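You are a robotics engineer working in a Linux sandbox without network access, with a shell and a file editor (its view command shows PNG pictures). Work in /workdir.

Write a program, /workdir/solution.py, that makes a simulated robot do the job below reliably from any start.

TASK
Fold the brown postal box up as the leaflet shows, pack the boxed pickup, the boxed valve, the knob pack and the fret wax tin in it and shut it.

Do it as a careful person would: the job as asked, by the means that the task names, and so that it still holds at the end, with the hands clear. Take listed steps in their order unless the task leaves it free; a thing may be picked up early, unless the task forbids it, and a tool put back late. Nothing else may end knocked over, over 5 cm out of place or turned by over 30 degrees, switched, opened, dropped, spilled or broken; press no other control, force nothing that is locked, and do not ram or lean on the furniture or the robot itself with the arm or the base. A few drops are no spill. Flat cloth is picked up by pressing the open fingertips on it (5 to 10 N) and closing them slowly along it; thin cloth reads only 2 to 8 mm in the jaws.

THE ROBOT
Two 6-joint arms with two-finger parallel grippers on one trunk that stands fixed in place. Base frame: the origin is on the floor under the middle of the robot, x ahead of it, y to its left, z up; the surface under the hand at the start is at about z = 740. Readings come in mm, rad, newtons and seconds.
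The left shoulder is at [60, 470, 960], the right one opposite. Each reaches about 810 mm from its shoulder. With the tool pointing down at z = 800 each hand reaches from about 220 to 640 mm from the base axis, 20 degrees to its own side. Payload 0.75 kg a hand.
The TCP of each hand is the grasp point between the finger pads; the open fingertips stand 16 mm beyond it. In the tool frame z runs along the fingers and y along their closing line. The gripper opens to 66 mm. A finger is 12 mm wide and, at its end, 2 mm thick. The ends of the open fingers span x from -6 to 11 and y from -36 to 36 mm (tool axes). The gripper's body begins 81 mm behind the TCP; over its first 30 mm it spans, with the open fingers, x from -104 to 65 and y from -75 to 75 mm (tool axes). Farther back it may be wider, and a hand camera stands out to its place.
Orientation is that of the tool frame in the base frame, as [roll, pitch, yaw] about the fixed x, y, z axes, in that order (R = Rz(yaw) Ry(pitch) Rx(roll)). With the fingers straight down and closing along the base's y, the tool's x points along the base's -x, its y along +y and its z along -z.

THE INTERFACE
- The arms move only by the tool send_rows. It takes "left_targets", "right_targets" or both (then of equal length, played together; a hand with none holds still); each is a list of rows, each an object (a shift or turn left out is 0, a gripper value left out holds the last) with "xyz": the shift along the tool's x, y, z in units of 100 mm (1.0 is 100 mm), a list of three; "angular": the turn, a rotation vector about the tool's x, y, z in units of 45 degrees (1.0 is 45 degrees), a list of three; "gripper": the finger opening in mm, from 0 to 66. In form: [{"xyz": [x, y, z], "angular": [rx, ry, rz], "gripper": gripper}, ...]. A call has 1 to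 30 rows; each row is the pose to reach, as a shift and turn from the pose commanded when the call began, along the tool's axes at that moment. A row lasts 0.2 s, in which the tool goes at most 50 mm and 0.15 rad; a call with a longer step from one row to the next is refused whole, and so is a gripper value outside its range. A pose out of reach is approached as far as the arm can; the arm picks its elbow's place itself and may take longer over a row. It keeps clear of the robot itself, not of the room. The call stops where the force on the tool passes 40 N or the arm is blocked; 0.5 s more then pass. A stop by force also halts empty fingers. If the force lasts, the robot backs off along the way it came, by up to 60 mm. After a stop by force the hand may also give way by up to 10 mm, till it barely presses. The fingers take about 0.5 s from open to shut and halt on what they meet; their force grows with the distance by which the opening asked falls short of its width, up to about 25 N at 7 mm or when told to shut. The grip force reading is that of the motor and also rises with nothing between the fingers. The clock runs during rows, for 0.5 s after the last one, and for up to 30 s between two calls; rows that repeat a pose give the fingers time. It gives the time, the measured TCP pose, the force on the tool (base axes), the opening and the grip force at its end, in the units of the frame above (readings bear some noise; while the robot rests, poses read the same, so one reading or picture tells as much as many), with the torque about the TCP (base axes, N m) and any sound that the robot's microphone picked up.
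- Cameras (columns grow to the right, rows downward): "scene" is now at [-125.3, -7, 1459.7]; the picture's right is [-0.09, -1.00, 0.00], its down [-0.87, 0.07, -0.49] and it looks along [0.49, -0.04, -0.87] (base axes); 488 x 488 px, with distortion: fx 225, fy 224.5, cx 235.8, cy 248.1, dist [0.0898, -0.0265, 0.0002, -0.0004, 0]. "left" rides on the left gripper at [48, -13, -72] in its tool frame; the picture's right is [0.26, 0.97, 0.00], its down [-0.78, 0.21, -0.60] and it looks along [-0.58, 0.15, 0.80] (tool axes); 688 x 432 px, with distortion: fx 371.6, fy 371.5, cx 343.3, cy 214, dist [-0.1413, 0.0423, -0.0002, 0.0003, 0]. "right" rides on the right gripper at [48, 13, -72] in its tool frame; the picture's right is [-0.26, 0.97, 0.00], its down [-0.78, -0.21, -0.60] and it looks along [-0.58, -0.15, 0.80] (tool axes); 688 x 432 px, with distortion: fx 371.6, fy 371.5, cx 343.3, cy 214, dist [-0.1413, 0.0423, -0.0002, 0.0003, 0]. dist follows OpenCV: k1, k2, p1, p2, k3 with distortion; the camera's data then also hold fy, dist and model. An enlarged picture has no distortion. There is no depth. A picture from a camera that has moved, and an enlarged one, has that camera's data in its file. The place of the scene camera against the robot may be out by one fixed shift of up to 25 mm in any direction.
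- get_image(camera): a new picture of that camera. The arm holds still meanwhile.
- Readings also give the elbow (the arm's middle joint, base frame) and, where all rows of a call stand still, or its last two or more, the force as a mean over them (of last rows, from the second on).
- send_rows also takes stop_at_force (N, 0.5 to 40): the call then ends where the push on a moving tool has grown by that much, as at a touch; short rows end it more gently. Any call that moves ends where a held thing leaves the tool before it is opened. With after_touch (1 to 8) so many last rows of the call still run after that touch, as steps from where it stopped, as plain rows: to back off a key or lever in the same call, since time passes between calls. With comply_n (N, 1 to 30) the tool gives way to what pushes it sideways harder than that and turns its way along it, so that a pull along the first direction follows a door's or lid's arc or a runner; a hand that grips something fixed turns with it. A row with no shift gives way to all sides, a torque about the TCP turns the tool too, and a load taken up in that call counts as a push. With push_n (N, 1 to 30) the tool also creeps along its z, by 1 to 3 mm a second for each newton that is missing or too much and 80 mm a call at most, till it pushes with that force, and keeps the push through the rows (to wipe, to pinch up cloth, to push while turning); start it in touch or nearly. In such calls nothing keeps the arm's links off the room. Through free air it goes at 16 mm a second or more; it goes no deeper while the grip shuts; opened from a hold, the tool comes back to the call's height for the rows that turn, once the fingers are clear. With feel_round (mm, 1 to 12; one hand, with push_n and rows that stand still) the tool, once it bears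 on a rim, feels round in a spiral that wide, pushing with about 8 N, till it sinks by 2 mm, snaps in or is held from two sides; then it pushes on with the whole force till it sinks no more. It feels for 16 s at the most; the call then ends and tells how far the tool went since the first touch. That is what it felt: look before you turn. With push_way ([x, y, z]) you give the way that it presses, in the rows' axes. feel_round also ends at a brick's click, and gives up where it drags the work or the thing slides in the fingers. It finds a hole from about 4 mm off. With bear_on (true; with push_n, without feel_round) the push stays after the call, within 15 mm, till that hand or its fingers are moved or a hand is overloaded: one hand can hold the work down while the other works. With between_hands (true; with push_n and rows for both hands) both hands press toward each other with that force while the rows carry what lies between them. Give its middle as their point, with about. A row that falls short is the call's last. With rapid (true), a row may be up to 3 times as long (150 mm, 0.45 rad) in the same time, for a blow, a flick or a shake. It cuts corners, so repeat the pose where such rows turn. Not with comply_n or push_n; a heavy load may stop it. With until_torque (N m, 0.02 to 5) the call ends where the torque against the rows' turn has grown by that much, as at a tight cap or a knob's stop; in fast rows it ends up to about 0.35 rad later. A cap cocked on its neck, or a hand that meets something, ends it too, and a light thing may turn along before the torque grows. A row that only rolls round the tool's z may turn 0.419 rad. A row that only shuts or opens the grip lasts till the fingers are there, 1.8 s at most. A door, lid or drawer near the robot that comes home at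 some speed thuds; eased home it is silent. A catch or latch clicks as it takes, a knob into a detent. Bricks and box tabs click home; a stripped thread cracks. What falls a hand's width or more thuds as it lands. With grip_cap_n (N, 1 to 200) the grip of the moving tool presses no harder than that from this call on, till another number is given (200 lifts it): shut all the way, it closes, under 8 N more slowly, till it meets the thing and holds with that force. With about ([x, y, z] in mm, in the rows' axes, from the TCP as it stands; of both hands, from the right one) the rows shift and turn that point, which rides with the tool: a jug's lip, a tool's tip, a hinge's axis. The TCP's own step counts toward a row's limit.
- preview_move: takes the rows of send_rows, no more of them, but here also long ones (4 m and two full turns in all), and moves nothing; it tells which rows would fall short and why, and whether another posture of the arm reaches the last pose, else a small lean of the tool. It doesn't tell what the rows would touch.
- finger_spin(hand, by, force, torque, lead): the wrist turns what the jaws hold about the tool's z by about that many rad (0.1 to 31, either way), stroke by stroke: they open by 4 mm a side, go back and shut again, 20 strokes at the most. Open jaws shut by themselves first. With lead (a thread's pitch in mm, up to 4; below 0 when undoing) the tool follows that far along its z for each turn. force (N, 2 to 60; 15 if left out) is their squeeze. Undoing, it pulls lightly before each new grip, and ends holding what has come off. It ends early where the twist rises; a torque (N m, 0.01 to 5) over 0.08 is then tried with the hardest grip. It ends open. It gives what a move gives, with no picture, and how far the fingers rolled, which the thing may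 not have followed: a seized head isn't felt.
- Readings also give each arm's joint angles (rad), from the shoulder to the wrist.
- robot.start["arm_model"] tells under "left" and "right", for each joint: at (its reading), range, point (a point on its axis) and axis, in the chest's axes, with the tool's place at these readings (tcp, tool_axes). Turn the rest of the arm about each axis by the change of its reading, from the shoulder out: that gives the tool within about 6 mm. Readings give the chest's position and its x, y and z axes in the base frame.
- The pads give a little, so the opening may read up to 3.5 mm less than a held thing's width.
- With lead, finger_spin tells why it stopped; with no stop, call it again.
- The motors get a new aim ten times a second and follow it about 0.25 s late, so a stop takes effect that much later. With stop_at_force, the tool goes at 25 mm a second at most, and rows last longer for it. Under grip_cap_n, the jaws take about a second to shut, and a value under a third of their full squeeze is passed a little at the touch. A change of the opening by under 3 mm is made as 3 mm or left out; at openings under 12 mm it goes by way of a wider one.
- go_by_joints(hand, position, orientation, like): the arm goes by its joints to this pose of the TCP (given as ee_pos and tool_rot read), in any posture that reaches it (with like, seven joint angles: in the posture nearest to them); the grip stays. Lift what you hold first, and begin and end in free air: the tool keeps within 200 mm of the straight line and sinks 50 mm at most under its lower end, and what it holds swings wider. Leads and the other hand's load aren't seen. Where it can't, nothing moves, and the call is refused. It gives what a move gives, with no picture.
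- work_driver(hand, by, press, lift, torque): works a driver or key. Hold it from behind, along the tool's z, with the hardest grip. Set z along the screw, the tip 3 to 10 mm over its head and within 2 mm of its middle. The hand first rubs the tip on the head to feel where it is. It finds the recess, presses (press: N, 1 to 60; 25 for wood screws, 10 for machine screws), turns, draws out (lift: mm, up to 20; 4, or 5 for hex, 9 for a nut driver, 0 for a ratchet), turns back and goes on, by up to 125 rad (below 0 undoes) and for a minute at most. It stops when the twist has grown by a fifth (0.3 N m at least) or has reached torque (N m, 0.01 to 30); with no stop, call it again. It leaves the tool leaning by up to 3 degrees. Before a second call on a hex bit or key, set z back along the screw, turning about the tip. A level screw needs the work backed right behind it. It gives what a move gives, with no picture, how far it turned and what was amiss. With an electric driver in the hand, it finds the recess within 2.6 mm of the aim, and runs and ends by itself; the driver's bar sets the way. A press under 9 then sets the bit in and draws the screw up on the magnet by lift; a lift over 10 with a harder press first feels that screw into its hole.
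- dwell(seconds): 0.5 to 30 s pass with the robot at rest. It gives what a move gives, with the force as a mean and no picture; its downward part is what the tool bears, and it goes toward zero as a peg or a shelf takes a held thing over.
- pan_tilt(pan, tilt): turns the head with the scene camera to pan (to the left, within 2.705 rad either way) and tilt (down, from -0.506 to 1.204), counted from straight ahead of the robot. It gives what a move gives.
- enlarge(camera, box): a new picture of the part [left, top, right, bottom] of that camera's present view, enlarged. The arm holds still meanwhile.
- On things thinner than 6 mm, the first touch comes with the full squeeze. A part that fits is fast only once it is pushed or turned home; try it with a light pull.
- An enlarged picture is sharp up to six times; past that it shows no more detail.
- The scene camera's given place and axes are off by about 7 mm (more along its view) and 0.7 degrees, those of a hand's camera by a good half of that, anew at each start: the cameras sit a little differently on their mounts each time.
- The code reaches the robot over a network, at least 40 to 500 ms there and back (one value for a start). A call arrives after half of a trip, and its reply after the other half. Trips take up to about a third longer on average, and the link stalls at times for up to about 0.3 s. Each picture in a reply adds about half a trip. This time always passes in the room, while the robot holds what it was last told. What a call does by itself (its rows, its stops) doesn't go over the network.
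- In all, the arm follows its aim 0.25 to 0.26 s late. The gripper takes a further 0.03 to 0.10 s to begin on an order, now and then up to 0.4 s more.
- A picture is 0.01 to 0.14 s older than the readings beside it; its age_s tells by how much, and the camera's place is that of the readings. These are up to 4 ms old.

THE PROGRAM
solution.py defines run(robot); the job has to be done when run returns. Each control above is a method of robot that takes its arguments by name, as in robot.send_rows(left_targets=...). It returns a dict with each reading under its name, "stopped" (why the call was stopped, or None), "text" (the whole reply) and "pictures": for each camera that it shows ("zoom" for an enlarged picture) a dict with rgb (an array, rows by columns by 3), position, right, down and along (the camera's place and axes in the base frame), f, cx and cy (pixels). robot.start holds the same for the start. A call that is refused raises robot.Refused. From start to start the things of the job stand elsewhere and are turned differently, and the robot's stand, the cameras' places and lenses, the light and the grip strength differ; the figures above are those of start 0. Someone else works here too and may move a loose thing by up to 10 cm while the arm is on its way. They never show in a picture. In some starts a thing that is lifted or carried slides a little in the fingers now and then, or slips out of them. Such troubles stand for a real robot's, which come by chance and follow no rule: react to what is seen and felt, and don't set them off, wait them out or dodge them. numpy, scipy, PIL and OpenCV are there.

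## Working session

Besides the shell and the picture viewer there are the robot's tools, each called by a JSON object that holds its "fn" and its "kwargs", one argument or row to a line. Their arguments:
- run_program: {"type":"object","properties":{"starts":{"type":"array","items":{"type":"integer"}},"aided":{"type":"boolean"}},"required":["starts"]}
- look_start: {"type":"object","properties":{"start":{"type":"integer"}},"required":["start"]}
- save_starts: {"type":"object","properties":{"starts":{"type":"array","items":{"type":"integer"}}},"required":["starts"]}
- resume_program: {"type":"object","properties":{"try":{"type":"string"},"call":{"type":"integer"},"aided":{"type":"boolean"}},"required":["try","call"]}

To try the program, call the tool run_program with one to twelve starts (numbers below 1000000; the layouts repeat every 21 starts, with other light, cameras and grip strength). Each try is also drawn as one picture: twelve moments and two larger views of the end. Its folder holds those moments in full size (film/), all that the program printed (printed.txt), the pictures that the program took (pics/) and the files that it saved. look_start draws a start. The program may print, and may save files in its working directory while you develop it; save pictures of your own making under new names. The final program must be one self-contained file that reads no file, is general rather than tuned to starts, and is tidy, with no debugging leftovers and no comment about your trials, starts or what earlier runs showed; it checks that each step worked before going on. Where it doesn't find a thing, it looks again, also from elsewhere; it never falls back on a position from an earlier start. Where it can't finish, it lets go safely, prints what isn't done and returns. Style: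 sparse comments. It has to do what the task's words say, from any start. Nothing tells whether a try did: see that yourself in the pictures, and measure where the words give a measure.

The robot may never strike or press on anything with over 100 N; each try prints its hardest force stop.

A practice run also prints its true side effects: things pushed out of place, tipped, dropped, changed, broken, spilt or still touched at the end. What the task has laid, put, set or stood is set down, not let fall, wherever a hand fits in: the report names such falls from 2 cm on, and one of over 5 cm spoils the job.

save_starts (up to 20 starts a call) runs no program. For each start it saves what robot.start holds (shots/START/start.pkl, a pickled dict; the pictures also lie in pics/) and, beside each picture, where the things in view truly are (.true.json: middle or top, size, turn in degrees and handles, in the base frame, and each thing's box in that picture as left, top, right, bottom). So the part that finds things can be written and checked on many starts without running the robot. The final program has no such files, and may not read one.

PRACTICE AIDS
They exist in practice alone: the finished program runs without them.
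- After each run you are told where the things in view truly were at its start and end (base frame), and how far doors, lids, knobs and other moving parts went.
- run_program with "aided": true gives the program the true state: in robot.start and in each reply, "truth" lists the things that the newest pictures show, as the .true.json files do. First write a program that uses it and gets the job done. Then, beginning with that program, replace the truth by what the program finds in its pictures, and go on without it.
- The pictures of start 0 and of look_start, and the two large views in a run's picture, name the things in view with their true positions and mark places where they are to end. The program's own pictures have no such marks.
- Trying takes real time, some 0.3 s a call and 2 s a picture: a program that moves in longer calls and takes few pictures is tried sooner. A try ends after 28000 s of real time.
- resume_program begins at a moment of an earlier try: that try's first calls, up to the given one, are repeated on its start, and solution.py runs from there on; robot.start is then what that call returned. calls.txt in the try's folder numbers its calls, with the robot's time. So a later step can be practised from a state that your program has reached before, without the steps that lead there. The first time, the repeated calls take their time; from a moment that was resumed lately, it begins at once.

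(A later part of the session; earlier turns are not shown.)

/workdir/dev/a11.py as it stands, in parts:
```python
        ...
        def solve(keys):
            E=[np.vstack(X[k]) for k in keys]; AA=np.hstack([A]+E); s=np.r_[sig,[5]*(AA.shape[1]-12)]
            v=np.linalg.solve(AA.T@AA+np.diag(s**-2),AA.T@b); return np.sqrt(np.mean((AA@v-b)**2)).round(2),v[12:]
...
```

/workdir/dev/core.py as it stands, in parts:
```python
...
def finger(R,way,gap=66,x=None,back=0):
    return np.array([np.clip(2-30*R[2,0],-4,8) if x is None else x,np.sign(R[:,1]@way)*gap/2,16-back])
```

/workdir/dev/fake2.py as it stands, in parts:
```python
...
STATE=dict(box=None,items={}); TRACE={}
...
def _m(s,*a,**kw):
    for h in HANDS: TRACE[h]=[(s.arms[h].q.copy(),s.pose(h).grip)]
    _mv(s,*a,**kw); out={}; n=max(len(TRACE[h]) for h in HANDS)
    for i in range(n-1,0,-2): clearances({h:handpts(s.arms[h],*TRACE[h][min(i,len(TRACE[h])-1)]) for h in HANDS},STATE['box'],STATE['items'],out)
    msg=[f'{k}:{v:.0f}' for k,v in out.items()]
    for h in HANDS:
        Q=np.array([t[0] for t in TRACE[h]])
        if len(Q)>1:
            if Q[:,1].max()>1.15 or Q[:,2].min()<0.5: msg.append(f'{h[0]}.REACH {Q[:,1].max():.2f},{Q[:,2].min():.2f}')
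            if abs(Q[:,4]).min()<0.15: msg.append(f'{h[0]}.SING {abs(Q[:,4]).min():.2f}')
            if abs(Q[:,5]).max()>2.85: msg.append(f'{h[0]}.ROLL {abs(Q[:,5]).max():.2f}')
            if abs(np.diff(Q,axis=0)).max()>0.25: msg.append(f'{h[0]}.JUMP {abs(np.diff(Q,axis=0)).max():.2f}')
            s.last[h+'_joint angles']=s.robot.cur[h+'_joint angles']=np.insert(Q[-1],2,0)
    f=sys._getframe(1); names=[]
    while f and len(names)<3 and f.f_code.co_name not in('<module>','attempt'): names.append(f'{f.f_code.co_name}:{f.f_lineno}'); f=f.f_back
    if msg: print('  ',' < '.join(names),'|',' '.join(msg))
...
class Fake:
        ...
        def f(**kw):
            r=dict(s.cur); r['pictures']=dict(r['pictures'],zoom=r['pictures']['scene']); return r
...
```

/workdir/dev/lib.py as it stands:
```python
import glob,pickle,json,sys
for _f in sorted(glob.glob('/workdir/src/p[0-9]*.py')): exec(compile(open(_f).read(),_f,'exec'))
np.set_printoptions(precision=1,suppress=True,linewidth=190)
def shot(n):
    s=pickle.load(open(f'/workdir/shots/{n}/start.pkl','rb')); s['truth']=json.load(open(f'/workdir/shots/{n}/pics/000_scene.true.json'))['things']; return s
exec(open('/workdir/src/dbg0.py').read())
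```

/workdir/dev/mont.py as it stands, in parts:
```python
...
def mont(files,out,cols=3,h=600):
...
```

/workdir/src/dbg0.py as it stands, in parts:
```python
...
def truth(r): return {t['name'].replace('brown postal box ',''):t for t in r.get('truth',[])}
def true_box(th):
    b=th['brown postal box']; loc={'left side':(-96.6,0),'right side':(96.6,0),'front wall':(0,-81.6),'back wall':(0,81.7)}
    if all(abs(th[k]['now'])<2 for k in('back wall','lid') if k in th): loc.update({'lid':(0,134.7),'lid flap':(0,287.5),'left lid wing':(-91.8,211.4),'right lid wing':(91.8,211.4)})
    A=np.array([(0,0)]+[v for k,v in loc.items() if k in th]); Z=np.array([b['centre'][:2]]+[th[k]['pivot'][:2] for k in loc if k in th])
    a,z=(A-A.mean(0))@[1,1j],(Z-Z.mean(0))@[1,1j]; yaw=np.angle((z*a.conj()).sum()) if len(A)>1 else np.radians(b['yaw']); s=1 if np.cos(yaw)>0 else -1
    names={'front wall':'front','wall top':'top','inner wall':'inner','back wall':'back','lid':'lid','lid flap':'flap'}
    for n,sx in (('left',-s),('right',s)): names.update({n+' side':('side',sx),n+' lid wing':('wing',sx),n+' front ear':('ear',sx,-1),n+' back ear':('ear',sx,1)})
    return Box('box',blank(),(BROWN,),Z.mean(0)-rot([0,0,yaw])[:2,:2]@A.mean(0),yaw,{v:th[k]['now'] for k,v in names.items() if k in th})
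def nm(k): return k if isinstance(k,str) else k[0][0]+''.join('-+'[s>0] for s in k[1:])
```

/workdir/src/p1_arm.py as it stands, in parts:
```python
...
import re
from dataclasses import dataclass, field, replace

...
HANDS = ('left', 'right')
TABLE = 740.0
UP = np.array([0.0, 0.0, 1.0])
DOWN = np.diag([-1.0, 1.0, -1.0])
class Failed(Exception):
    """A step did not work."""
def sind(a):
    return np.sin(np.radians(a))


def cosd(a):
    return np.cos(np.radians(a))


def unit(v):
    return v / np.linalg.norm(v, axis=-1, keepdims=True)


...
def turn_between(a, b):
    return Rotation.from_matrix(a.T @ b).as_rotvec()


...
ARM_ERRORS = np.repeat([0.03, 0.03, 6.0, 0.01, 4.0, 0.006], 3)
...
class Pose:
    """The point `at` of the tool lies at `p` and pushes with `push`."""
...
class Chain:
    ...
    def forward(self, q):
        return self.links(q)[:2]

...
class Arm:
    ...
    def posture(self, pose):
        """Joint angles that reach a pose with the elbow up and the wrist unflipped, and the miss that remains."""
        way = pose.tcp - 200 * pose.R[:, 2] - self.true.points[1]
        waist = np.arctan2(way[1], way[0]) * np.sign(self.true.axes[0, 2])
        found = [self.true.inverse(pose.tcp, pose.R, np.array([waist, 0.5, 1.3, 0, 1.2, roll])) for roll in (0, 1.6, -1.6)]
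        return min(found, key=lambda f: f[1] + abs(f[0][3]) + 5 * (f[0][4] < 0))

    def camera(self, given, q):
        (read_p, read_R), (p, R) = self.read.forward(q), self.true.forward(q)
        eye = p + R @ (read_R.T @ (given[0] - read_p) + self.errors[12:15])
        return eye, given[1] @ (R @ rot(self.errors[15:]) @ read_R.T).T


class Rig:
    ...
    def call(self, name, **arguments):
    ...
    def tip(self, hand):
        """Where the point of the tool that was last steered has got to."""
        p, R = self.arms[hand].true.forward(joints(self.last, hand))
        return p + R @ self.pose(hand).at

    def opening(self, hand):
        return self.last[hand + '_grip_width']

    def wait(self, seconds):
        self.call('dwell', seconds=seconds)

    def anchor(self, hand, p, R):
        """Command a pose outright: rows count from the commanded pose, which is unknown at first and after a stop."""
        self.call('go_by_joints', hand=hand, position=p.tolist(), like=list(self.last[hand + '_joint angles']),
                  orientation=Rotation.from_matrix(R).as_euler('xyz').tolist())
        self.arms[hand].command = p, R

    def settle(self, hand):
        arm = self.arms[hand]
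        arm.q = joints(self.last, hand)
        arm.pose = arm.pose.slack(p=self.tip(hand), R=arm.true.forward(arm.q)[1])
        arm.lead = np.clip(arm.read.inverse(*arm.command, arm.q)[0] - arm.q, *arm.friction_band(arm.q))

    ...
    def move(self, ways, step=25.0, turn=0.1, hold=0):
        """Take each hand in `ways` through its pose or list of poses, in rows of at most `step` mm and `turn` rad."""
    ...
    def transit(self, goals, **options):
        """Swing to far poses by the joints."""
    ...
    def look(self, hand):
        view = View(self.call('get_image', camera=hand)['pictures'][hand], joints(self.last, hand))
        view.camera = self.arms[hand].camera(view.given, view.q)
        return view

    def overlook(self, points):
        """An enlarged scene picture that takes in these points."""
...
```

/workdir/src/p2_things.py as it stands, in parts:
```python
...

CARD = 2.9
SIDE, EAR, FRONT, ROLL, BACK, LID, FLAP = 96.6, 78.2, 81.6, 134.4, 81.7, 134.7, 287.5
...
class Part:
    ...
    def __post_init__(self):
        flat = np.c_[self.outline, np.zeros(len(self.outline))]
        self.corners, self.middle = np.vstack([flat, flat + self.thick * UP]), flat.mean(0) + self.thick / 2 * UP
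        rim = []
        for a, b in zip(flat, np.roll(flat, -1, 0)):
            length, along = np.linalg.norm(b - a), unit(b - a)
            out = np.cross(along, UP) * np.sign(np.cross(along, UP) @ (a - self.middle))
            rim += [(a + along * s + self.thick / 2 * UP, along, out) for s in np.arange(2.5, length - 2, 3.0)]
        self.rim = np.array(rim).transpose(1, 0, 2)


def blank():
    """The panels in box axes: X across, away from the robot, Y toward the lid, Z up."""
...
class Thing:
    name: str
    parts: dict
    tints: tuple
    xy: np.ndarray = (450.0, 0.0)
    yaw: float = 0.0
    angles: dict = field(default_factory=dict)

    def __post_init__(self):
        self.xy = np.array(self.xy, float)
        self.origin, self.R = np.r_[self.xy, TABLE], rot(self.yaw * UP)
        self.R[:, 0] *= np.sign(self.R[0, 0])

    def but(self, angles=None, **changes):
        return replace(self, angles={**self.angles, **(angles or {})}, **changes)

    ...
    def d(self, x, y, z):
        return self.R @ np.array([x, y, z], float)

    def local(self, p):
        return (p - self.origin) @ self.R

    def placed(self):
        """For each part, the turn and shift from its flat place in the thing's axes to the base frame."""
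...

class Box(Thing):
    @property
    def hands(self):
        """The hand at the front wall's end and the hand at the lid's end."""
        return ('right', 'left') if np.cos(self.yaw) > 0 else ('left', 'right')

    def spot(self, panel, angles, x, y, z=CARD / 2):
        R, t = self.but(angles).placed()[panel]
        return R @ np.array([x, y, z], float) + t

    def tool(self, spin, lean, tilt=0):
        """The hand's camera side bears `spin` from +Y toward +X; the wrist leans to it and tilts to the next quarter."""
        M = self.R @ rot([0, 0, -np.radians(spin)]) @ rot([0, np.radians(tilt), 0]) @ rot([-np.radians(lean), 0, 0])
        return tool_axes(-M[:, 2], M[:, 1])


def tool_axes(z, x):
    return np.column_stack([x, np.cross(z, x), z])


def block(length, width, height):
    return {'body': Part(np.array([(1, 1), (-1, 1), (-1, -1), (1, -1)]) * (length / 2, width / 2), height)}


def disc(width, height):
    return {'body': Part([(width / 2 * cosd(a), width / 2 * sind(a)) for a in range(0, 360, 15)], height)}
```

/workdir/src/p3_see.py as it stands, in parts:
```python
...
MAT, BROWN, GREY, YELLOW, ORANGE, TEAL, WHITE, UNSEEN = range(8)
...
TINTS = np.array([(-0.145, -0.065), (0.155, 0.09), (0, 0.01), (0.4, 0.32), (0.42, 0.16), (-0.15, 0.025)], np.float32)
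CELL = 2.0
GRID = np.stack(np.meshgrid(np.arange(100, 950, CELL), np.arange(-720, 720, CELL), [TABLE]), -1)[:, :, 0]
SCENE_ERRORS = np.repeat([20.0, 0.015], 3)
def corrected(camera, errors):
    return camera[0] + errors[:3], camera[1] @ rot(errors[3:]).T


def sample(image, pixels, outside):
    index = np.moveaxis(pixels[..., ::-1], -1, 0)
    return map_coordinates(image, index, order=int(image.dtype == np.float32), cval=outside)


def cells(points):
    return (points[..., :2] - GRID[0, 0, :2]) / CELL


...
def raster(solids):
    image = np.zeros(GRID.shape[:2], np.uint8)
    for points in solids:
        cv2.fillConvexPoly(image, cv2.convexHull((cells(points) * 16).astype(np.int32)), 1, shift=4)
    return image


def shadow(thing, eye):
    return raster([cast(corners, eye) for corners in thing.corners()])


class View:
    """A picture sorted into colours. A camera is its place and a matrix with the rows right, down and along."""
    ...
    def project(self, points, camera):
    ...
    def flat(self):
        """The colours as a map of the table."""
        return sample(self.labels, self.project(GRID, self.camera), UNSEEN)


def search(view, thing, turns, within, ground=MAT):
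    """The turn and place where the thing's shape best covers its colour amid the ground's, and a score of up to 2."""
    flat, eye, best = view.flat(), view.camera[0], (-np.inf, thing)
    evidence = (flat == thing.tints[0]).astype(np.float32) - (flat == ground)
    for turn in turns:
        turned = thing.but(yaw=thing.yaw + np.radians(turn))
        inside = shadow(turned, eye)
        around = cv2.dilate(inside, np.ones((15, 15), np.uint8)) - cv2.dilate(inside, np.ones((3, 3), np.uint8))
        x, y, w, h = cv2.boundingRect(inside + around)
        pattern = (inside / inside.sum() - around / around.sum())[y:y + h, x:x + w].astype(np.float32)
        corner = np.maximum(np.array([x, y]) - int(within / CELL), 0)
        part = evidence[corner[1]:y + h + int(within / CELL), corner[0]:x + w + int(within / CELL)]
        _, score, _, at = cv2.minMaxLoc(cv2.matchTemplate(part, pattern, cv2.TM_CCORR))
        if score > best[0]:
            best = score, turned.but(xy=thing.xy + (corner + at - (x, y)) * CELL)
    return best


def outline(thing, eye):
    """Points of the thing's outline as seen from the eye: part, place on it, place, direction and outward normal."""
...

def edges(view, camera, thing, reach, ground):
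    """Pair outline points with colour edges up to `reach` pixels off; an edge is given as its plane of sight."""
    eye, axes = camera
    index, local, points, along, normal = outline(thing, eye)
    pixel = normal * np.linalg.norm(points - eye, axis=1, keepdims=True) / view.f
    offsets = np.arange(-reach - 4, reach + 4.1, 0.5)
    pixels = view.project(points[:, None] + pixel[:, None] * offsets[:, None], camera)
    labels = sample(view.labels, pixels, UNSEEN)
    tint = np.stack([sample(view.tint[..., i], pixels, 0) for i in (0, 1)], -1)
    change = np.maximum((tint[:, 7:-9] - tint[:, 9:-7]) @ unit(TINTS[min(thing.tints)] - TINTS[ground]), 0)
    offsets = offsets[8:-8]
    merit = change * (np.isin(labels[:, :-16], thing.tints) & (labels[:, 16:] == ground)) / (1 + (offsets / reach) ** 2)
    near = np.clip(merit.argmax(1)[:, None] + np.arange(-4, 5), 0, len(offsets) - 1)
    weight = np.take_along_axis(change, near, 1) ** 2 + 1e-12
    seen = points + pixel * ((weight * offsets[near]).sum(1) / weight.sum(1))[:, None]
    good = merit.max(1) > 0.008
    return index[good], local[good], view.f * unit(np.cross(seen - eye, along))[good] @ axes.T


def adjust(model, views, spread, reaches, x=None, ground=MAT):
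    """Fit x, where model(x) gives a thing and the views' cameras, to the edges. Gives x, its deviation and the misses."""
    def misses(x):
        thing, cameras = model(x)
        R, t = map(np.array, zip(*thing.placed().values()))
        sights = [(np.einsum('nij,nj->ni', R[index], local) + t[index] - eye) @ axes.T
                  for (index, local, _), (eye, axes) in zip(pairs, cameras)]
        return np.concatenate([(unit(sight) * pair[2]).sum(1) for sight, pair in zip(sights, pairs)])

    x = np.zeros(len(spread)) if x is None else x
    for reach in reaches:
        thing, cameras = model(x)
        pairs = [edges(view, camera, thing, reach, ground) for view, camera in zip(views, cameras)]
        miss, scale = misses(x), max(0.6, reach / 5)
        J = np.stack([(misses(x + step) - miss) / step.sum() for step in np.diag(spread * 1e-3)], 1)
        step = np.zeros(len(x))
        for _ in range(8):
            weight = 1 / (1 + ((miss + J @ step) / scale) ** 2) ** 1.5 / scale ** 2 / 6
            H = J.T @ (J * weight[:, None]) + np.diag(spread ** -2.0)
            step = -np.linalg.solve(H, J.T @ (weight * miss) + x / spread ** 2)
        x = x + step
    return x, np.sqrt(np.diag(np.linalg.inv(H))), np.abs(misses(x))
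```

```bash
cd /workdir/dev; cat >> ../src/p3_see.py <<'E'

def fit(view, thing, creases=(), reaches=(9, 6, 4, 3), ground=MAT):
    """The thing as seen, with these creases free; the deviations of place, turn and creases; the outline's mm that match."""
    def model(x):
        angles = {crease: thing.angles.get(crease, 0) + turn for crease, turn in zip(creases, x[3:])}
        return thing.but(angles, xy=thing.xy + x[:2], yaw=thing.yaw + x[2]), [view.camera]

    x, deviation, miss = adjust(model, [view], np.r_[10, 10, 0.1, [10] * len(creases)], reaches, ground=ground)
    return model(x)[0], deviation, RIM_STEP * np.sum(miss < 1.5)


def calibrate(rig, box, scene, views):
    """Fit the errors of the scene camera and both arms to pictures of the flat blank; gives the blank and the fit's share."""
    def model(x):
        rig.scene_errors = x[3:9]
        for arm, errors in zip(rig.arms.values(), x[9:].reshape(2, -1)):
            arm.calibrate(errors)
        cameras = [rig.arms[hand].camera(view.given, view.q) for hand, view in used]
        return box.but(xy=box.xy + x[:2], yaw=box.yaw + x[2]), [corrected(scene.given, x[3:9])] + cameras

    spread, x = np.r_[50, 50, 0.1, SCENE_ERRORS, ARM_ERRORS, ARM_ERRORS], None
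    for count, reaches in ((1, (90, 70, 50, 35, 25)), (3, (50, 35, 25, 15, 10)), (None, (30, 20, 12, 8, 5, 4, 3))):
        used = [(hand, view) for hand in HANDS for view in views[hand][:count]]
        x, _, miss = adjust(model, [scene] + [view for _, view in used], spread, reaches, x)
    return model(x)[0], np.mean(miss < 1)

E
sed -i 's/np.arange(2.5, length - 2, 3.0)/np.arange(2.5, length - 2, RIM_STEP)/; s/^CARD = 2.9/CARD = 2.9\nRIM_STEP = 3.0/' ../src/p2_things.py
cat > t1.py <<'E'
exec(open('lib.py').read()); import time
np.set_printoptions(precision=2)
ITEMS=[Thing('boxed pickup',block(90,36,24),(TEAL,)),Thing('boxed valve',block(75,28,26),(ORANGE,)),Thing('knob pack',block(60,42,22),(WHITE,GREY)),Thing('fret wax tin',disc(48,21),(YELLOW,))]
class R: pass
for n in sys.argv[1:]:
    D=pickle.load(open(f'../runs/039_start{n}/cal.pkl','rb')); R.start=D['start']; rig=Rig(R); T=truth(D); tb=true_box(T); t0=time.time()
    wide,mid=View(D['wide']),View(D['mid'])
    sc,b=search(wide,Box('box',blank(),(BROWN,),(450,-50)),range(0,360,4),400); sc2,b=search(mid,b,np.arange(-4,5),30); b,sd,m=fit(mid,b,reaches=(15,9,6,4)); t1=time.time()
    print(n,'search',round(sc,2),round(sc2,2),b.xy-tb.xy,np.degrees(b.yaw-tb.yaw).round(1)%360,m,round(t1-t0,1))
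    views={h:[View(p,q) for hh,q,p in D['views'] if hh==h] for h in HANDS}
    b,share=calibrate(rig,b,mid,views)
    print('  cal',round(share,3),b.xy-tb.xy,(np.degrees(b.yaw-tb.yaw).round(2)+180)%360-180,'scene',rig.scene_errors[:3],np.degrees(rig.scene_errors[3:]),round(time.time()-t1,1))
    for h in HANDS:
        e=rig.arms[h].errors; o=[]
        for v in views[h]:
            _,_,ms=adjust(lambda x:(b,[rig.arms[h].camera(v.given,v.q)]),[v],np.ones(1),(3,)); o.append('%d/%.2f'%(len(ms),np.median(ms) if len(ms) else 0))
        print('  ',h[0],np.degrees(e[:6]).round(1),e[6:9].round(),np.degrees(e[9:12]).round(1),e[12:15].round(),' '.join(o))
    wide.camera=corrected(wide.given,rig.scene_errors); o=[]
    for it in ITEMS:
        s,x=search(wide,it,range(0,180,10),700); s,x=search(wide,x,range(-10,11,5),30); x,sd,m=fit(wide,x,reaches=(4,3,2))
        if it.name in T: o.append(f"{s:.2f} {b.local(x.origin)[:2]-tb.local(np.array(T[it.name]['centre']))[:2]} {(np.degrees(x.yaw-b.yaw+tb.yaw)-T[it.name]['yaw']+90)%180-90:.0f}")
    print('   items',' | '.join(o))
E
python3 t1.py 3 6 7 12 13 26
```

```text
3 search 1.6 1.74 [29.1   2.69] 359.9 675.0 0.8
  cal 0.979 [ 2.55 -1.3 ] -0.25 scene [-7.91 10.56 -8.44] [-0.56  0.52 -0.4 ] 6.8
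   l [-0.5  0.5 -0.1  1.8 -1.4 -1.1] [-1. -0. -1.] [-0.2 -0.6  0.1] [ 4. -2. -2.] 293/0.16 415/0.14 331/0.18 50/0.12 203/0.24 286/0.15 116/0.19 222/0.12 306/0.12 156/0.24
   r [-0.1 -0.   0.  -0.4  0.1 -3.3] [ 2. -1.  0.] [-0.1 -0.1 -0. ] [-0. -2. -1.] 316/0.14 247/0.12 159/0.19 212/0.10 73/0.18 291/0.18 104/0.23 85/0.08 221/0.20 219/0.15
   items 1.30 [ 1.22 -1.42] -0 | 1.55 [ 0.88 -2.05] 1 | 1.84 [-0.25 -0.5 ] 1 | 1.60 [ 0.22 -1.18] 2
6 search 1.66 1.72 [ 17.16 -10.51] 0.7 1176.0 0.8
  cal 0.962 [ 3.   -1.54] 0.0 scene [-10.21  -1.03  -4.72] [ 0.76  0.04 -0.08] 6.4
   l [-0.3  0.2 -0.1  1.3 -0.4 -3.6] [ 1. -0. -0.] [-0.  -0.2  0. ] [-2. -2.  2.] 293/0.15 279/0.16 152/0.25 143/0.18 124/0.15 279/0.14 117/0.30 244/0.15 276/0.12 230/0.16
   r [ 0.   0.1 -0.3 -0.2 -0.5 -1.5] [ 1. -0. -0.] [0.2 0.2 0. ] [-4. -5. -1.] 258/0.27 321/0.22 248/0.08 107/0.09 149/0.26 236/0.08 89/0.45 61/0.23 172/0.30 208/0.20
   items 1.58 [ 0.08 -2.7 ] 1 | 1.60 [ 0.13 -2.56] 0 | 1.82 [ 1.03 -2.3 ] 1 | 1.67 [ 1.06 -1.92] 72
7 search 1.53 1.62 [3.18 9.37] 0.6000000000000227 720.0 0.7
  cal 0.979 [ 1.89 -1.44] -0.37000000000000455 scene [ 13.6   -5.33 -16.22] [-0.07 -0.01 -0.06] 6.5
   l [ 0.4 -0.3 -0.1 -0.1 -1.9 -1.5] [-1.  0. -0.] [-0.   0.4 -0. ] [-1.  2.  5.] 275/0.19 270/0.14 141/0.25 121/0.11 113/0.16 262/0.14 164/0.23 244/0.14 255/0.13 210/0.15
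   r [-0.4  0.3 -0.5  0.5  0.8 -0.5] [0. 0. 1.] [ 0.1  0.  -0. ] [ 4. -1. -2.] 254/0.20 287/0.15 246/0.14 111/0.11 152/0.11 250/0.14 85/0.25 199/0.06 192/0.12 187/0.14
   items 1.66 [ 0.62 -0.68] -0 | 1.58 [1.39 3.03] 1 | 1.76 [0.3  0.79] -1 | 1.56 [1.25 2.11] -63
12 search 1.44 1.59 [24.79 13.94] 359.3 741.0 0.7
  cal 0.964 [ 2.   -0.63] 0.030000000000001137 scene [-3.15 -5.11 -6.43] [-0.46  0.56  0.16] 6.7
   l [ 0.   0.3 -0.2 -0.1 -0.1  0. ] [ 1. -1. -1.] [-0.1 -0.2 -0. ] [-5.  1.  7.] 316/0.14 264/0.20 179/0.18 173/0.17 148/0.28 295/0.18 147/0.13 144/0.23 253/0.14 221/0.14
   r [ 0.6  0.2 -0.2 -2.4 -0.6  2.5] [-1.  2.  0.] [-0.1 -0.1  0.1] [ 5. -4. -1.] 262/0.15 297/0.15 277/0.34 127/0.18 180/0.11 227/0.23 102/0.58 1/0.33 223/0.24 244/0.24
   items 1.56 [1.41 0.46] -1 | 1.49 [ 1.37 -0.45] -1 | 1.59 [-2.62 -0.22] -0 | 1.49 [ 1.82 -0.13] 90
13 search 1.42 1.46 [  6.59 -10.09] 359.5 603.0 0.7
  cal 0.979 [-0.6  -2.91] -0.3100000000000023 scene [ 16.4   -6.78 -22.13] [0.27 0.07 0.17] 6.5
   l [-0.2  0.3 -0.4  1.   0.4  2.3] [ 1. -2. -1.] [-0.1 -0.2  0. ] [-2. -1. -2.] 211/0.21 240/0.12 189/0.17 29/0.10 176/0.12 206/0.14 109/0.32 297/0.11 162/0.12 118/0.11
   r [ 0.7 -0.1 -0.2 -3.3  0.3 -0.3] [-2.  2. -0.] [-0.2  0.2  0.1] [-2. -0.  4.] 209/0.16 175/0.12 51/0.33 187/0.09 43/0.14 182/0.09 141/0.16 45/0.21 211/0.11 211/0.14
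   items 1.70 [ 1.37 -1.14] -0 | 1.64 [ 1.52 -1.5 ] -0 | 1.78 [ 0.01 -3.09] 1 | 1.54 [ 0.64 -0.85] -20
26 search 1.31 1.43 [24.57 -3.5 ] 359.7 615.0 0.7
  cal 0.971 [-0.29 -3.09] -0.4199999999999875 scene [ -4.59   1.11 -17.37] [-0.04  0.06 -0.34] 6.8
   l [ 0.3  0.5 -0.3  0.3 -1.   0.9] [-1. -0. -0.] [-0.2 -0.2 -0. ] [ 1.  1. -5.] 259/0.16 264/0.13 207/0.13 86/0.09 143/0.36 238/0.15 53/0.22 139/0.12 255/0.13 193/0.18
   r [-0.1  0.1  0.4 -0.9  1.1  1.3] [ 2.  0. -1.] [ 0.1 -0.3 -0. ] [-2. -1. -5.] 231/0.11 232/0.11 153/0.17 113/0.31 125/0.27 210/0.12 103/0.24 141/0.19 266/0.17 226/0.13
   items 1.59 [1.31 0.25] 1 | 1.51 [ 0.5  -2.02] -1 | 1.82 [ 2.05 -1.42] -1 | 1.55 [ 0.64 -2.08] -63
```

```bash
cd /workdir/dev; cat > t2.py <<'E'
exec(open('t1.py').read().split('for n in sys')[0])
for n in sys.argv[1:]:
    D=pickle.load(open(f'../runs/039_start{n}/cal.pkl','rb')); R.start=D['start']; rig=Rig(R); T=truth(D); tb=true_box(T)
    wide,mid=View(D['wide']),View(D['mid'])
    sc2,b=search(mid,tb,np.arange(-4,5),60); b,sd,m=fit(mid,b,reaches=(15,9,6,4))
    views={h:[View(p,q) for hh,q,p in D['views'] if hh==h] for h in HANDS}
    b,share=calibrate(rig,b,mid,views); used=[(h,v) for h in HANDS for v in views[h]]
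    def model(x):
        for arm,e in zip(rig.arms.values(),x[9:45].reshape(2,-1)): arm.calibrate(e)
        return b.but(xy=b.xy+x[:2],yaw=b.yaw+x[2]),[corrected(mid.given,x[3:9])]+[rig.arms[h].camera(v.given,v.q) for h,v in used]
    x0=np.r_[0,0,0,rig.scene_errors,rig.arms['left'].errors,rig.arms['right'].errors,0,0,0,0,0]; th,cams=model(x0); V=[mid]+[v for h,v in used]; grp=[0]+[1+(h=='right') for h,v in used]
    pairs=[edges(v,c,th,3,MAT) for v,c in zip(V,cams)]; sg=[]
    for (i,l,nn),(e,A) in zip(pairs,cams):
        I,L,P,_,N=outline(th,e); d={(a,*c):m for a,c,m in zip(I,L,N)}; sg.append(np.sign((np.array([d[(a,*c)] for a,c in zip(i,l)]).reshape(-1,3)@A.T*nn).sum(1)))
    def res(x):
        th,cams=model(x); Rr,t=map(np.array,zip(*th.placed().values()))
        return np.concatenate([(unit((np.einsum('nij,nj->ni',Rr[i],l)+t[i]-e)@A.T*([1+x[47+g],1+x[47+g],1] if g else 1))*nn).sum(1)*s+x[45+g]*(g<3) if 0 else (unit((np.einsum('nij,nj->ni',Rr[i],l)+t[i]-e)@A.T)*nn).sum(1)*s+x[45+g] for (i,l,nn),(e,A),s,g in zip(pairs,cams,sg,grp)])
    sp=np.r_[50,50,.1,SCENE_ERRORS,ARM_ERRORS,ARM_ERRORS,1,1,1,1,1]; x=x0.copy(); tips=lambda x:(model(x),np.array([b.but(xy=b.xy+x[:2],yaw=b.yaw+x[2]).local(rig.arms[h].true.forward(views[h][4].q)[0]) for h in HANDS]))[1]
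    for _ in range(5):
        r=res(x); J=np.stack([(res(x+e)-r)/e.sum() for e in np.diag(sp*1e-3)],1); w=1/(1+(r/.6)**2)**1.5/.36/6
        H=J.T@(J*w[:,None])+np.diag(sp**-2.); x=x-np.linalg.solve(H,J.T@(w*r)+x/sp**2)
    print(n,'bias',x[45:48],'med',np.median(abs(res(x0))).round(3),np.median(abs(res(x))).round(3),'scene',x0[3:6],x[3:6],'sd',np.sqrt(np.diag(np.linalg.inv(H)))[3:6],'tip change',(tips(x)-tips(x0)).ravel())
E
python3 t2.py 3 6 7 12 13 26; cat > t3.py <<'E'
exec(open('t1.py').read().split('for n in sys')[0]); from mont import mont
D=pickle.load(open(f'../runs/039_start12/cal.pkl','rb'))
mont([D['wide']['rgb'][...,::-1],D['mid']['rgb'][...,::-1]]+[D['views'][k][2]['rgb'][...,::-1] for k in (10,12,16,17)],'../pics/m.png',3,330)
E
python3 t3.py
```

```text
3 bias [ 0.04  0.02 -0.05] med 0.146 0.147 scene [-7.91 10.56 -8.44] [-8.45 10.43 -8.36] sd [5.12 4.98 2.55] tip change [ 0.03  0.04  0.02  0.01  0.01 -0.08]
6 bias [-0.03  0.09  0.29] med 0.159 0.149 scene [-10.21  -1.03  -4.72] [-10.01  -0.99  -4.72] sd [5.19 5.19 2.11] tip change [-0.08 -0.06  0.13  0.07  0.22  0.34]
7 bias [0.28 0.13 0.14] med 0.143 0.142 scene [ 13.6   -5.33 -16.22] [ 11.2   -3.56 -15.77] sd [5.25 5.65 2.12] tip change [-0.1   0.15  0.18  0.11 -0.06  0.2 ]
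12 bias [ 0.21 -0.02 -0.11] med 0.17 0.166 scene [-3.15 -5.11 -6.43] [-5.8  -4.98 -6.62] sd [5.68 5.15 1.88] tip change [ 0.02 -0.02 -0.02  0.12  0.07 -0.11]
13 bias [ 0.01 -0.09  0.29] med 0.131 0.127 scene [ 16.4   -6.78 -22.13] [ 16.31  -6.7  -22.08] sd [5.12 5.2  2.68] tip change [-0.14 -0.11 -0.04  0.18 -0.16  0.36]
26 bias [-0.01  0.07 -0.21] med 0.144 0.141 scene [ -4.59   1.11 -17.37] [ -4.75   1.01 -17.38] sd [5.31 6.89 2.73] tip change [ 0.04  0.07  0.11  0.18  0.15 -0.3 ]
```

View /workdir/pics/m.png

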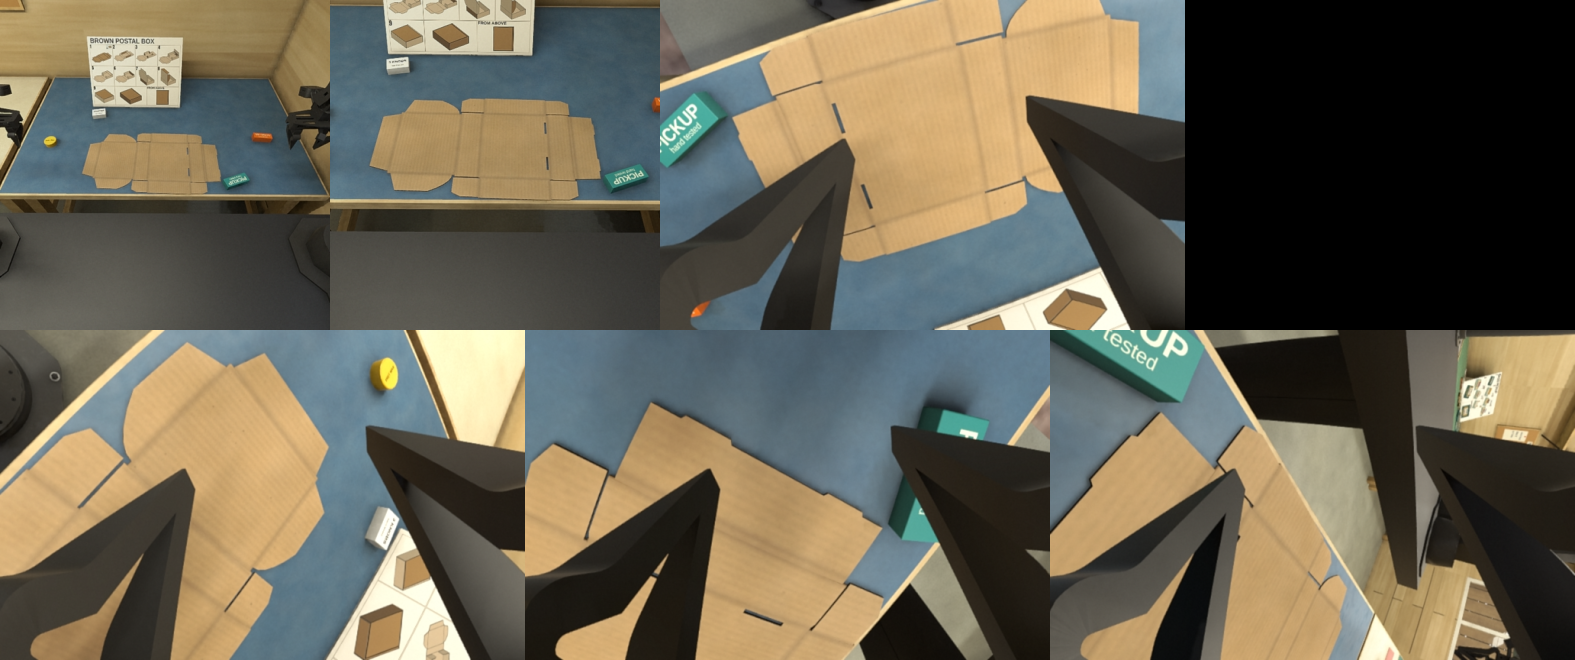

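```bash
cd /workdir/src; python3 - <<'E'
s=open('p3_see.py').read()
s=s.replace('''def search(view, thing, turns, within, ground=MAT):
    """The turn and place where the thing's shape best covers its colour amid the ground's, and a score of up to 2."""
    flat, eye, best = view.flat(), view.camera[0], (-np.inf, thing)
    evidence = (flat == thing.tints[0]).astype(np.float32) - (flat == ground)
    for turn in turns:
        turned = thing.but(yaw=thing.yaw + np.radians(turn))
        inside = shadow(turned, eye)
''','''def search(view, thing, turns, within):
    """A score of up to 2, and the thing turned and moved to where its shape best covers its colour amid the ground's."""
    evidence, best = view.evidence(thing), (-np.inf, thing)
    for turn in turns:
        turned = thing.but(yaw=thing.yaw + np.radians(turn))
        inside = shadow(turned, view.camera[0])
        if not inside.any():
            continue
''')
s=s.replace('''        return sample(self.labels, self.project(GRID, self.camera), UNSEEN)
''','''        return sample(self.labels, self.project(GRID, self.camera), UNSEEN)

    def evidence(self, thing):
        flat = self.flat()
        return (flat == thing.tints[0]).astype(np.float32) - np.isin(flat, thing.grounds)
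''')
s=s.replace('def edges(view, camera, thing, reach, ground):','def edges(view, camera, thing, reach):')
s=s.replace('''    change = np.maximum((tint[:, 7:-9] - tint[:, 9:-7]) @ unit(TINTS[min(thing.tints)] - TINTS[ground]), 0)
    offsets = offsets[8:-8]
    merit = change * (np.isin(labels[:, :-16], thing.tints) & (labels[:, 16:] == ground)) / (1 + (offsets / reach) ** 2)
''','''    change = np.maximum(((tint[:, 7:-9] - tint[:, 9:-7]) * unit(tint[:, :-16] - tint[:, 16:] + 1e-6)).sum(-1), 0)
    offsets = offsets[8:-8]
    fitting = np.isin(labels[:, :-16], thing.tints) & np.isin(labels[:, 16:], thing.grounds)
    merit = change * fitting / (1 + (offsets / reach) ** 2)
''')
s=s.replace('def adjust(model, views, spread, reaches, x=None, ground=MAT):','def adjust(model, views, spread, reaches, x=None):').replace('thing, reach, ground) for','thing, reach) for')
a=s.index('def fit('); b=s.index('def calibrate(')
s=s[:a]+'''def fit(views, thing, creases=(), reaches=(12, 8, 5, 3, 3)):
    """The thing as seen with these creases free, and the deviation of its place."""
    def model(x):
        angles = {crease: thing.angles.get(crease, 0) + turn for crease, turn in zip(creases, x[3:])}
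        return thing.but(angles, xy=thing.xy + x[:2], yaw=thing.yaw + x[2]), [view.camera for view in views]

    x, deviation, _ = adjust(model, views, np.r_[10, 10, 0.1, [6] * len(creases)], reaches)
    return model(x)[0], deviation[:2].max()


def best_angle(views, box, crease, angles):
    """The angle of a crease at which the box covers most card and least mat; in doubt, the one expected."""
    maps = [(view.evidence(box), view.camera[0]) for view in views]

    def cover(angle):
        folded = box.but({crease: angle})
        covered = sum((evidence * shadow(folded, eye)).sum() for evidence, eye in maps)
        return covered - abs(angle - box.angles.get(crease, 0))

    return max([box.angles.get(crease, 0), *angles], key=cover)


'''+s[b:]
open('p3_see.py','w').write(s)
s=open('p2_things.py').read()
s=s.replace('''    tints: tuple
''','''    tints: tuple
    grounds: tuple
''').replace('''class Box(Thing):''','''class Item(Thing):
    @property
    def size(self):
        return np.ptp(self.parts['body'].corners, axis=0)


class Box(Thing):''')
open('p2_things.py','w').write(s)
s=open('dbg0.py').read().replace("(BROWN,),Z","(BROWN,),(MAT,),Z"); open('dbg0.py','w').write(s)
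E
cat > p4_job.py <<'E'

# ---------------------------------------------------------------- the job

WORK_X, WORK_Y = 418.0, 28.0
TRIES = 4
# Place in box axes, spin, lean and tilt, for a hand whose shoulder lies toward +Y.
CALIBRATION_POSES = [
    (-40, 60, 260, -90, -15, 15), (-130, 100, 220, -105, -10, 60), (-40, -90, 220, -120, -20, 40),
    (-90, 120, 100, -120, 10, -30), (0, -80, 130, 0, 30, 0), (-100, 250, 100, 0, 0, -20), (30, 270, 100, 45, -10, 10),
    (-40, 240, 130, 0, 20, 60), (30, 320, 80, -30, 50, 20), (-30, 320, 100, -90, -10, 50)]
# Corners of the gripper's rail and of the brackets on it, in tool axes.
HULL = np.array([(x, y, z) for xs, ys, zs in (((-28, 28), (-77, 77), (-81, -125)), ((-111,), (-22, 22), (-94, -150)),
                                              ((66,), (-24, 24), (-68, -95))) for x in xs for y in ys for z in zs], float)
GRASP_LEAN = 22
TRAY = {'front': 90, 'top': 90, 'inner': 90, **{('side', sx): 90 for sx in (-1, 1)},
        **{('ear', sx, sy): 90 for sx in (-1, 1) for sy in (-1, 1)}}


def goods():
    return [Item(name, parts, tints, (MAT, BROWN)) for name, parts, tints in (
        ('boxed pickup', block(90, 36, 24), (TEAL,)), ('boxed valve', block(75, 28, 26), (ORANGE,)),
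        ('knob pack', block(60, 42, 22), (WHITE, GREY)), ('fret wax tin', disc(48, 21), (YELLOW,)))]


def one_finger(p, R, side, gap):
    """The inner edge of the tip of the open finger that lies toward `side` is at p."""
    return Pose(p, R, gap, (np.clip(2 - 30 * R[2, 0], -4, 8), np.sign(R[:, 1] @ side) * gap / 2, 16))


def shut_tip(p, R):
    return Pose(p, R, 0, (2, -2 * np.sign(R[2, 1]), 16))


def pinch(p, R, gap):
    return Pose(p, R, gap, (2, 0, 9))


def grasp(xy, bearing, lean, side, gap):
    """The wrist leans toward `bearing` and the fingers close across it."""
    toward = np.array([cosd(bearing), sind(bearing), 0])
    R = tool_axes(-UP * cosd(lean) - toward * sind(lean), side * (toward * cosd(lean) - UP * sind(lean)))
    return Pose(np.r_[xy, TABLE + 9], R, gap, (2, 0, 16))


def bearing_of(v):
    return np.degrees(np.arctan2(v[1], v[0]))


def distances(blocked):
    return cv2.distanceTransform((blocked == 0).astype(np.uint8), cv2.DIST_L2, 5) * np.float32(CELL)


class Bench(Rig):
    """Looking, and the moves that all steps share."""

    def __init__(self, robot):
        super().__init__(robot)
        self.box = Box('postal box', blank(), (BROWN,), (MAT,))
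        self.items = {item.name: item for item in goods()}
        self.packed, self.locked, self.pinned = [], (), None
        self.mat = self.headroom = None

    def above(self, pose, height):
        return pose.slack(max(0, TABLE + height - pose.p[2]) * UP)

    def rise(self, hand, height):
        pose = self.pose(hand)
        if self.pinned and self.pinned[0] == hand:
            self.pinned = None
        return ([pose.slack(), pose.slack(4 * UP)] if pose.push.any() else []) + [self.above(pose, height)]

    def reach(self, hand, pose, height=100):
        """Go up, across and down."""
        self.move({hand: self.rise(hand, height) + [self.above(pose, height)]})
        self.move({hand: pose})

    def swing(self, hand, pose, height=120):
        self.move({hand: self.rise(hand, height)})
        self.transit({hand: pose}, hold=1)

    def is_aside(self, hand):
        return abs(self.pose(hand).p[1]) > 400 and self.pose(hand).p[2] > TABLE + 200

    def aside(self, *hands):
        for hand in hands or HANDS:
            if not self.is_aside(hand):
                self.swing(hand, self.aside_pose(hand))

    @staticmethod
    def aside_pose(hand):
        return Pose((330, 430 if hand == 'left' else -430, TABLE + 240), DOWN, 66)

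    def park(self, hand):
        end = 1 if hand == self.box.hands[1] else -1
        pose = Pose(self.box.p(0, end * 210, 130), self.box.tool(-90, 0, end * 15), self.pose(hand).grip)
        if self.is_aside(hand):
            self.transit({hand: pose})
        elif np.linalg.norm(self.pose(hand).tcp - pose.tcp) > 30:
            self.reach(hand, pose)

    def withdraw(self):
        """Let go and back away along the fingers."""
        for hand in HANDS:
            pose = self.pose(hand).slack()
            if pose.p[2] < TABLE + 230:
                loose = pose.but(grip=min(66, max(pose.grip, self.opening(hand) + 10)))
                away = loose.but(-50 * pose.R[:, 2])
                self.move({hand: [pose, loose, loose, loose, away, self.above(away, 130)]}, step=15)
        self.pinned = None

    def survey(self):
        """A picture of the whole table with the arms out of the way."""
        self.aside()
        return self.overlook(np.array([(x, y, TABLE) for x in (240, 740) for y in (-590, 540)]))

    def see_box(self, expected=None, doubts=None, hand=None):
        """Find the box again. `expected` has new angles of creases, `doubts` other angles that they may have."""
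        box = self.box.but(expected)
        corners = np.vstack(box.corners())
        views = [self.overlook(np.vstack([corners - (60, 60, 0), corners + (60, 60, 0)]))]
        if not self.pinned and not doubts:
            near, far = search(views[0], box, (-3, 0, 3), 10), search(views[0], box, range(-40, 41, 4), 130)
            box = far[1] if far[0] > near[0] + 0.15 else box
        if hand:
            views.append(self.look(hand))
        for crease, angles in (doubts or {}).items():
            box = box.but({crease: best_angle(views, box, crease, angles)})
        self.box, deviation = fit(views, box, [crease for crease in box.angles if crease not in self.locked])
        if deviation > 3:
            raise Failed('the box is not seen well')
        return self.box

    def inspect(self, hand, crease, angles, y=None):
        """Measure a crease from above with a hand's camera."""
        end = 1 if hand == self.box.hands[1] else -1
        self.reach(hand, Pose(self.box.p(0, end * 55 if y is None else y, 170), self.box.tool(90 - 90 * end, 0), 66))
        return self.see_box(doubts={crease: angles}, hand=hand).angles[crease]

    def pin(self, hand, x, y, z=3, tilt=None, force=10):
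        """Hold the box down with shut fingers."""
        if self.pinned == (hand, x, y):
            return
        for other in sorted(HANDS, key=lambda h: self.pose(h).push.any()):
            self.park(other)
        for _ in range(TRIES):
            self.square_up()
            box = self.box
            pose = shut_tip(box.p(x, y, z), box.tool(-90, 0, tilt or (43 if hand == box.hands[1] else -40)))
            self.reach(hand, pose.but(8 * UP))
            if np.linalg.norm(self.see_box().p(x, y, z) - pose.p) < 6:
                self.move({hand: [pose, pose.but(push=-force * UP)]}, step=3, hold=1)
                self.pinned = hand, x, y
                self.see_box()
                return
            self.park(hand)
        raise Failed('the box does not keep its place')

    def work_place(self):
        way = np.sign(np.cos(self.box.yaw))
        return self.box.but(xy=(WORK_X, -way * WORK_Y), yaw=np.pi * round(self.box.yaw / np.pi))

    def square_up(self):
        """Bring the box to where both hands can work on it."""
        for _ in range(TRIES):
            box, goal = self.see_box(), self.work_place()
            slack = 22 if box.angles else 9
            if np.abs(box.xy - goal.xy).max() < slack and abs(box.yaw - goal.yaw) < slack / 200:
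                return
            self.clear_way()
            self.drag(self.work_place())
        raise Failed('the box does not come to the working place')

    def drag(self, goal):
        box = self.box
        spots = {hand: (np.clip(goal.xy[0] - box.p(0, y, 0)[0], -60, 60), y, 3) for hand, y in zip(box.hands, (-20, 210))}
        axes = dict(zip(box.hands, (goal.tool(-90, 0, -30), goal.tool(-90, 0, 30))))
        starts = {hand: shut_tip(box.p(*spots[hand]), axes[hand]) for hand in spots}
        self.transit({hand: pose.but(100 * UP) for hand, pose in starts.items()})
        self.move({hand: pose.but(10 * UP) for hand, pose in starts.items()})
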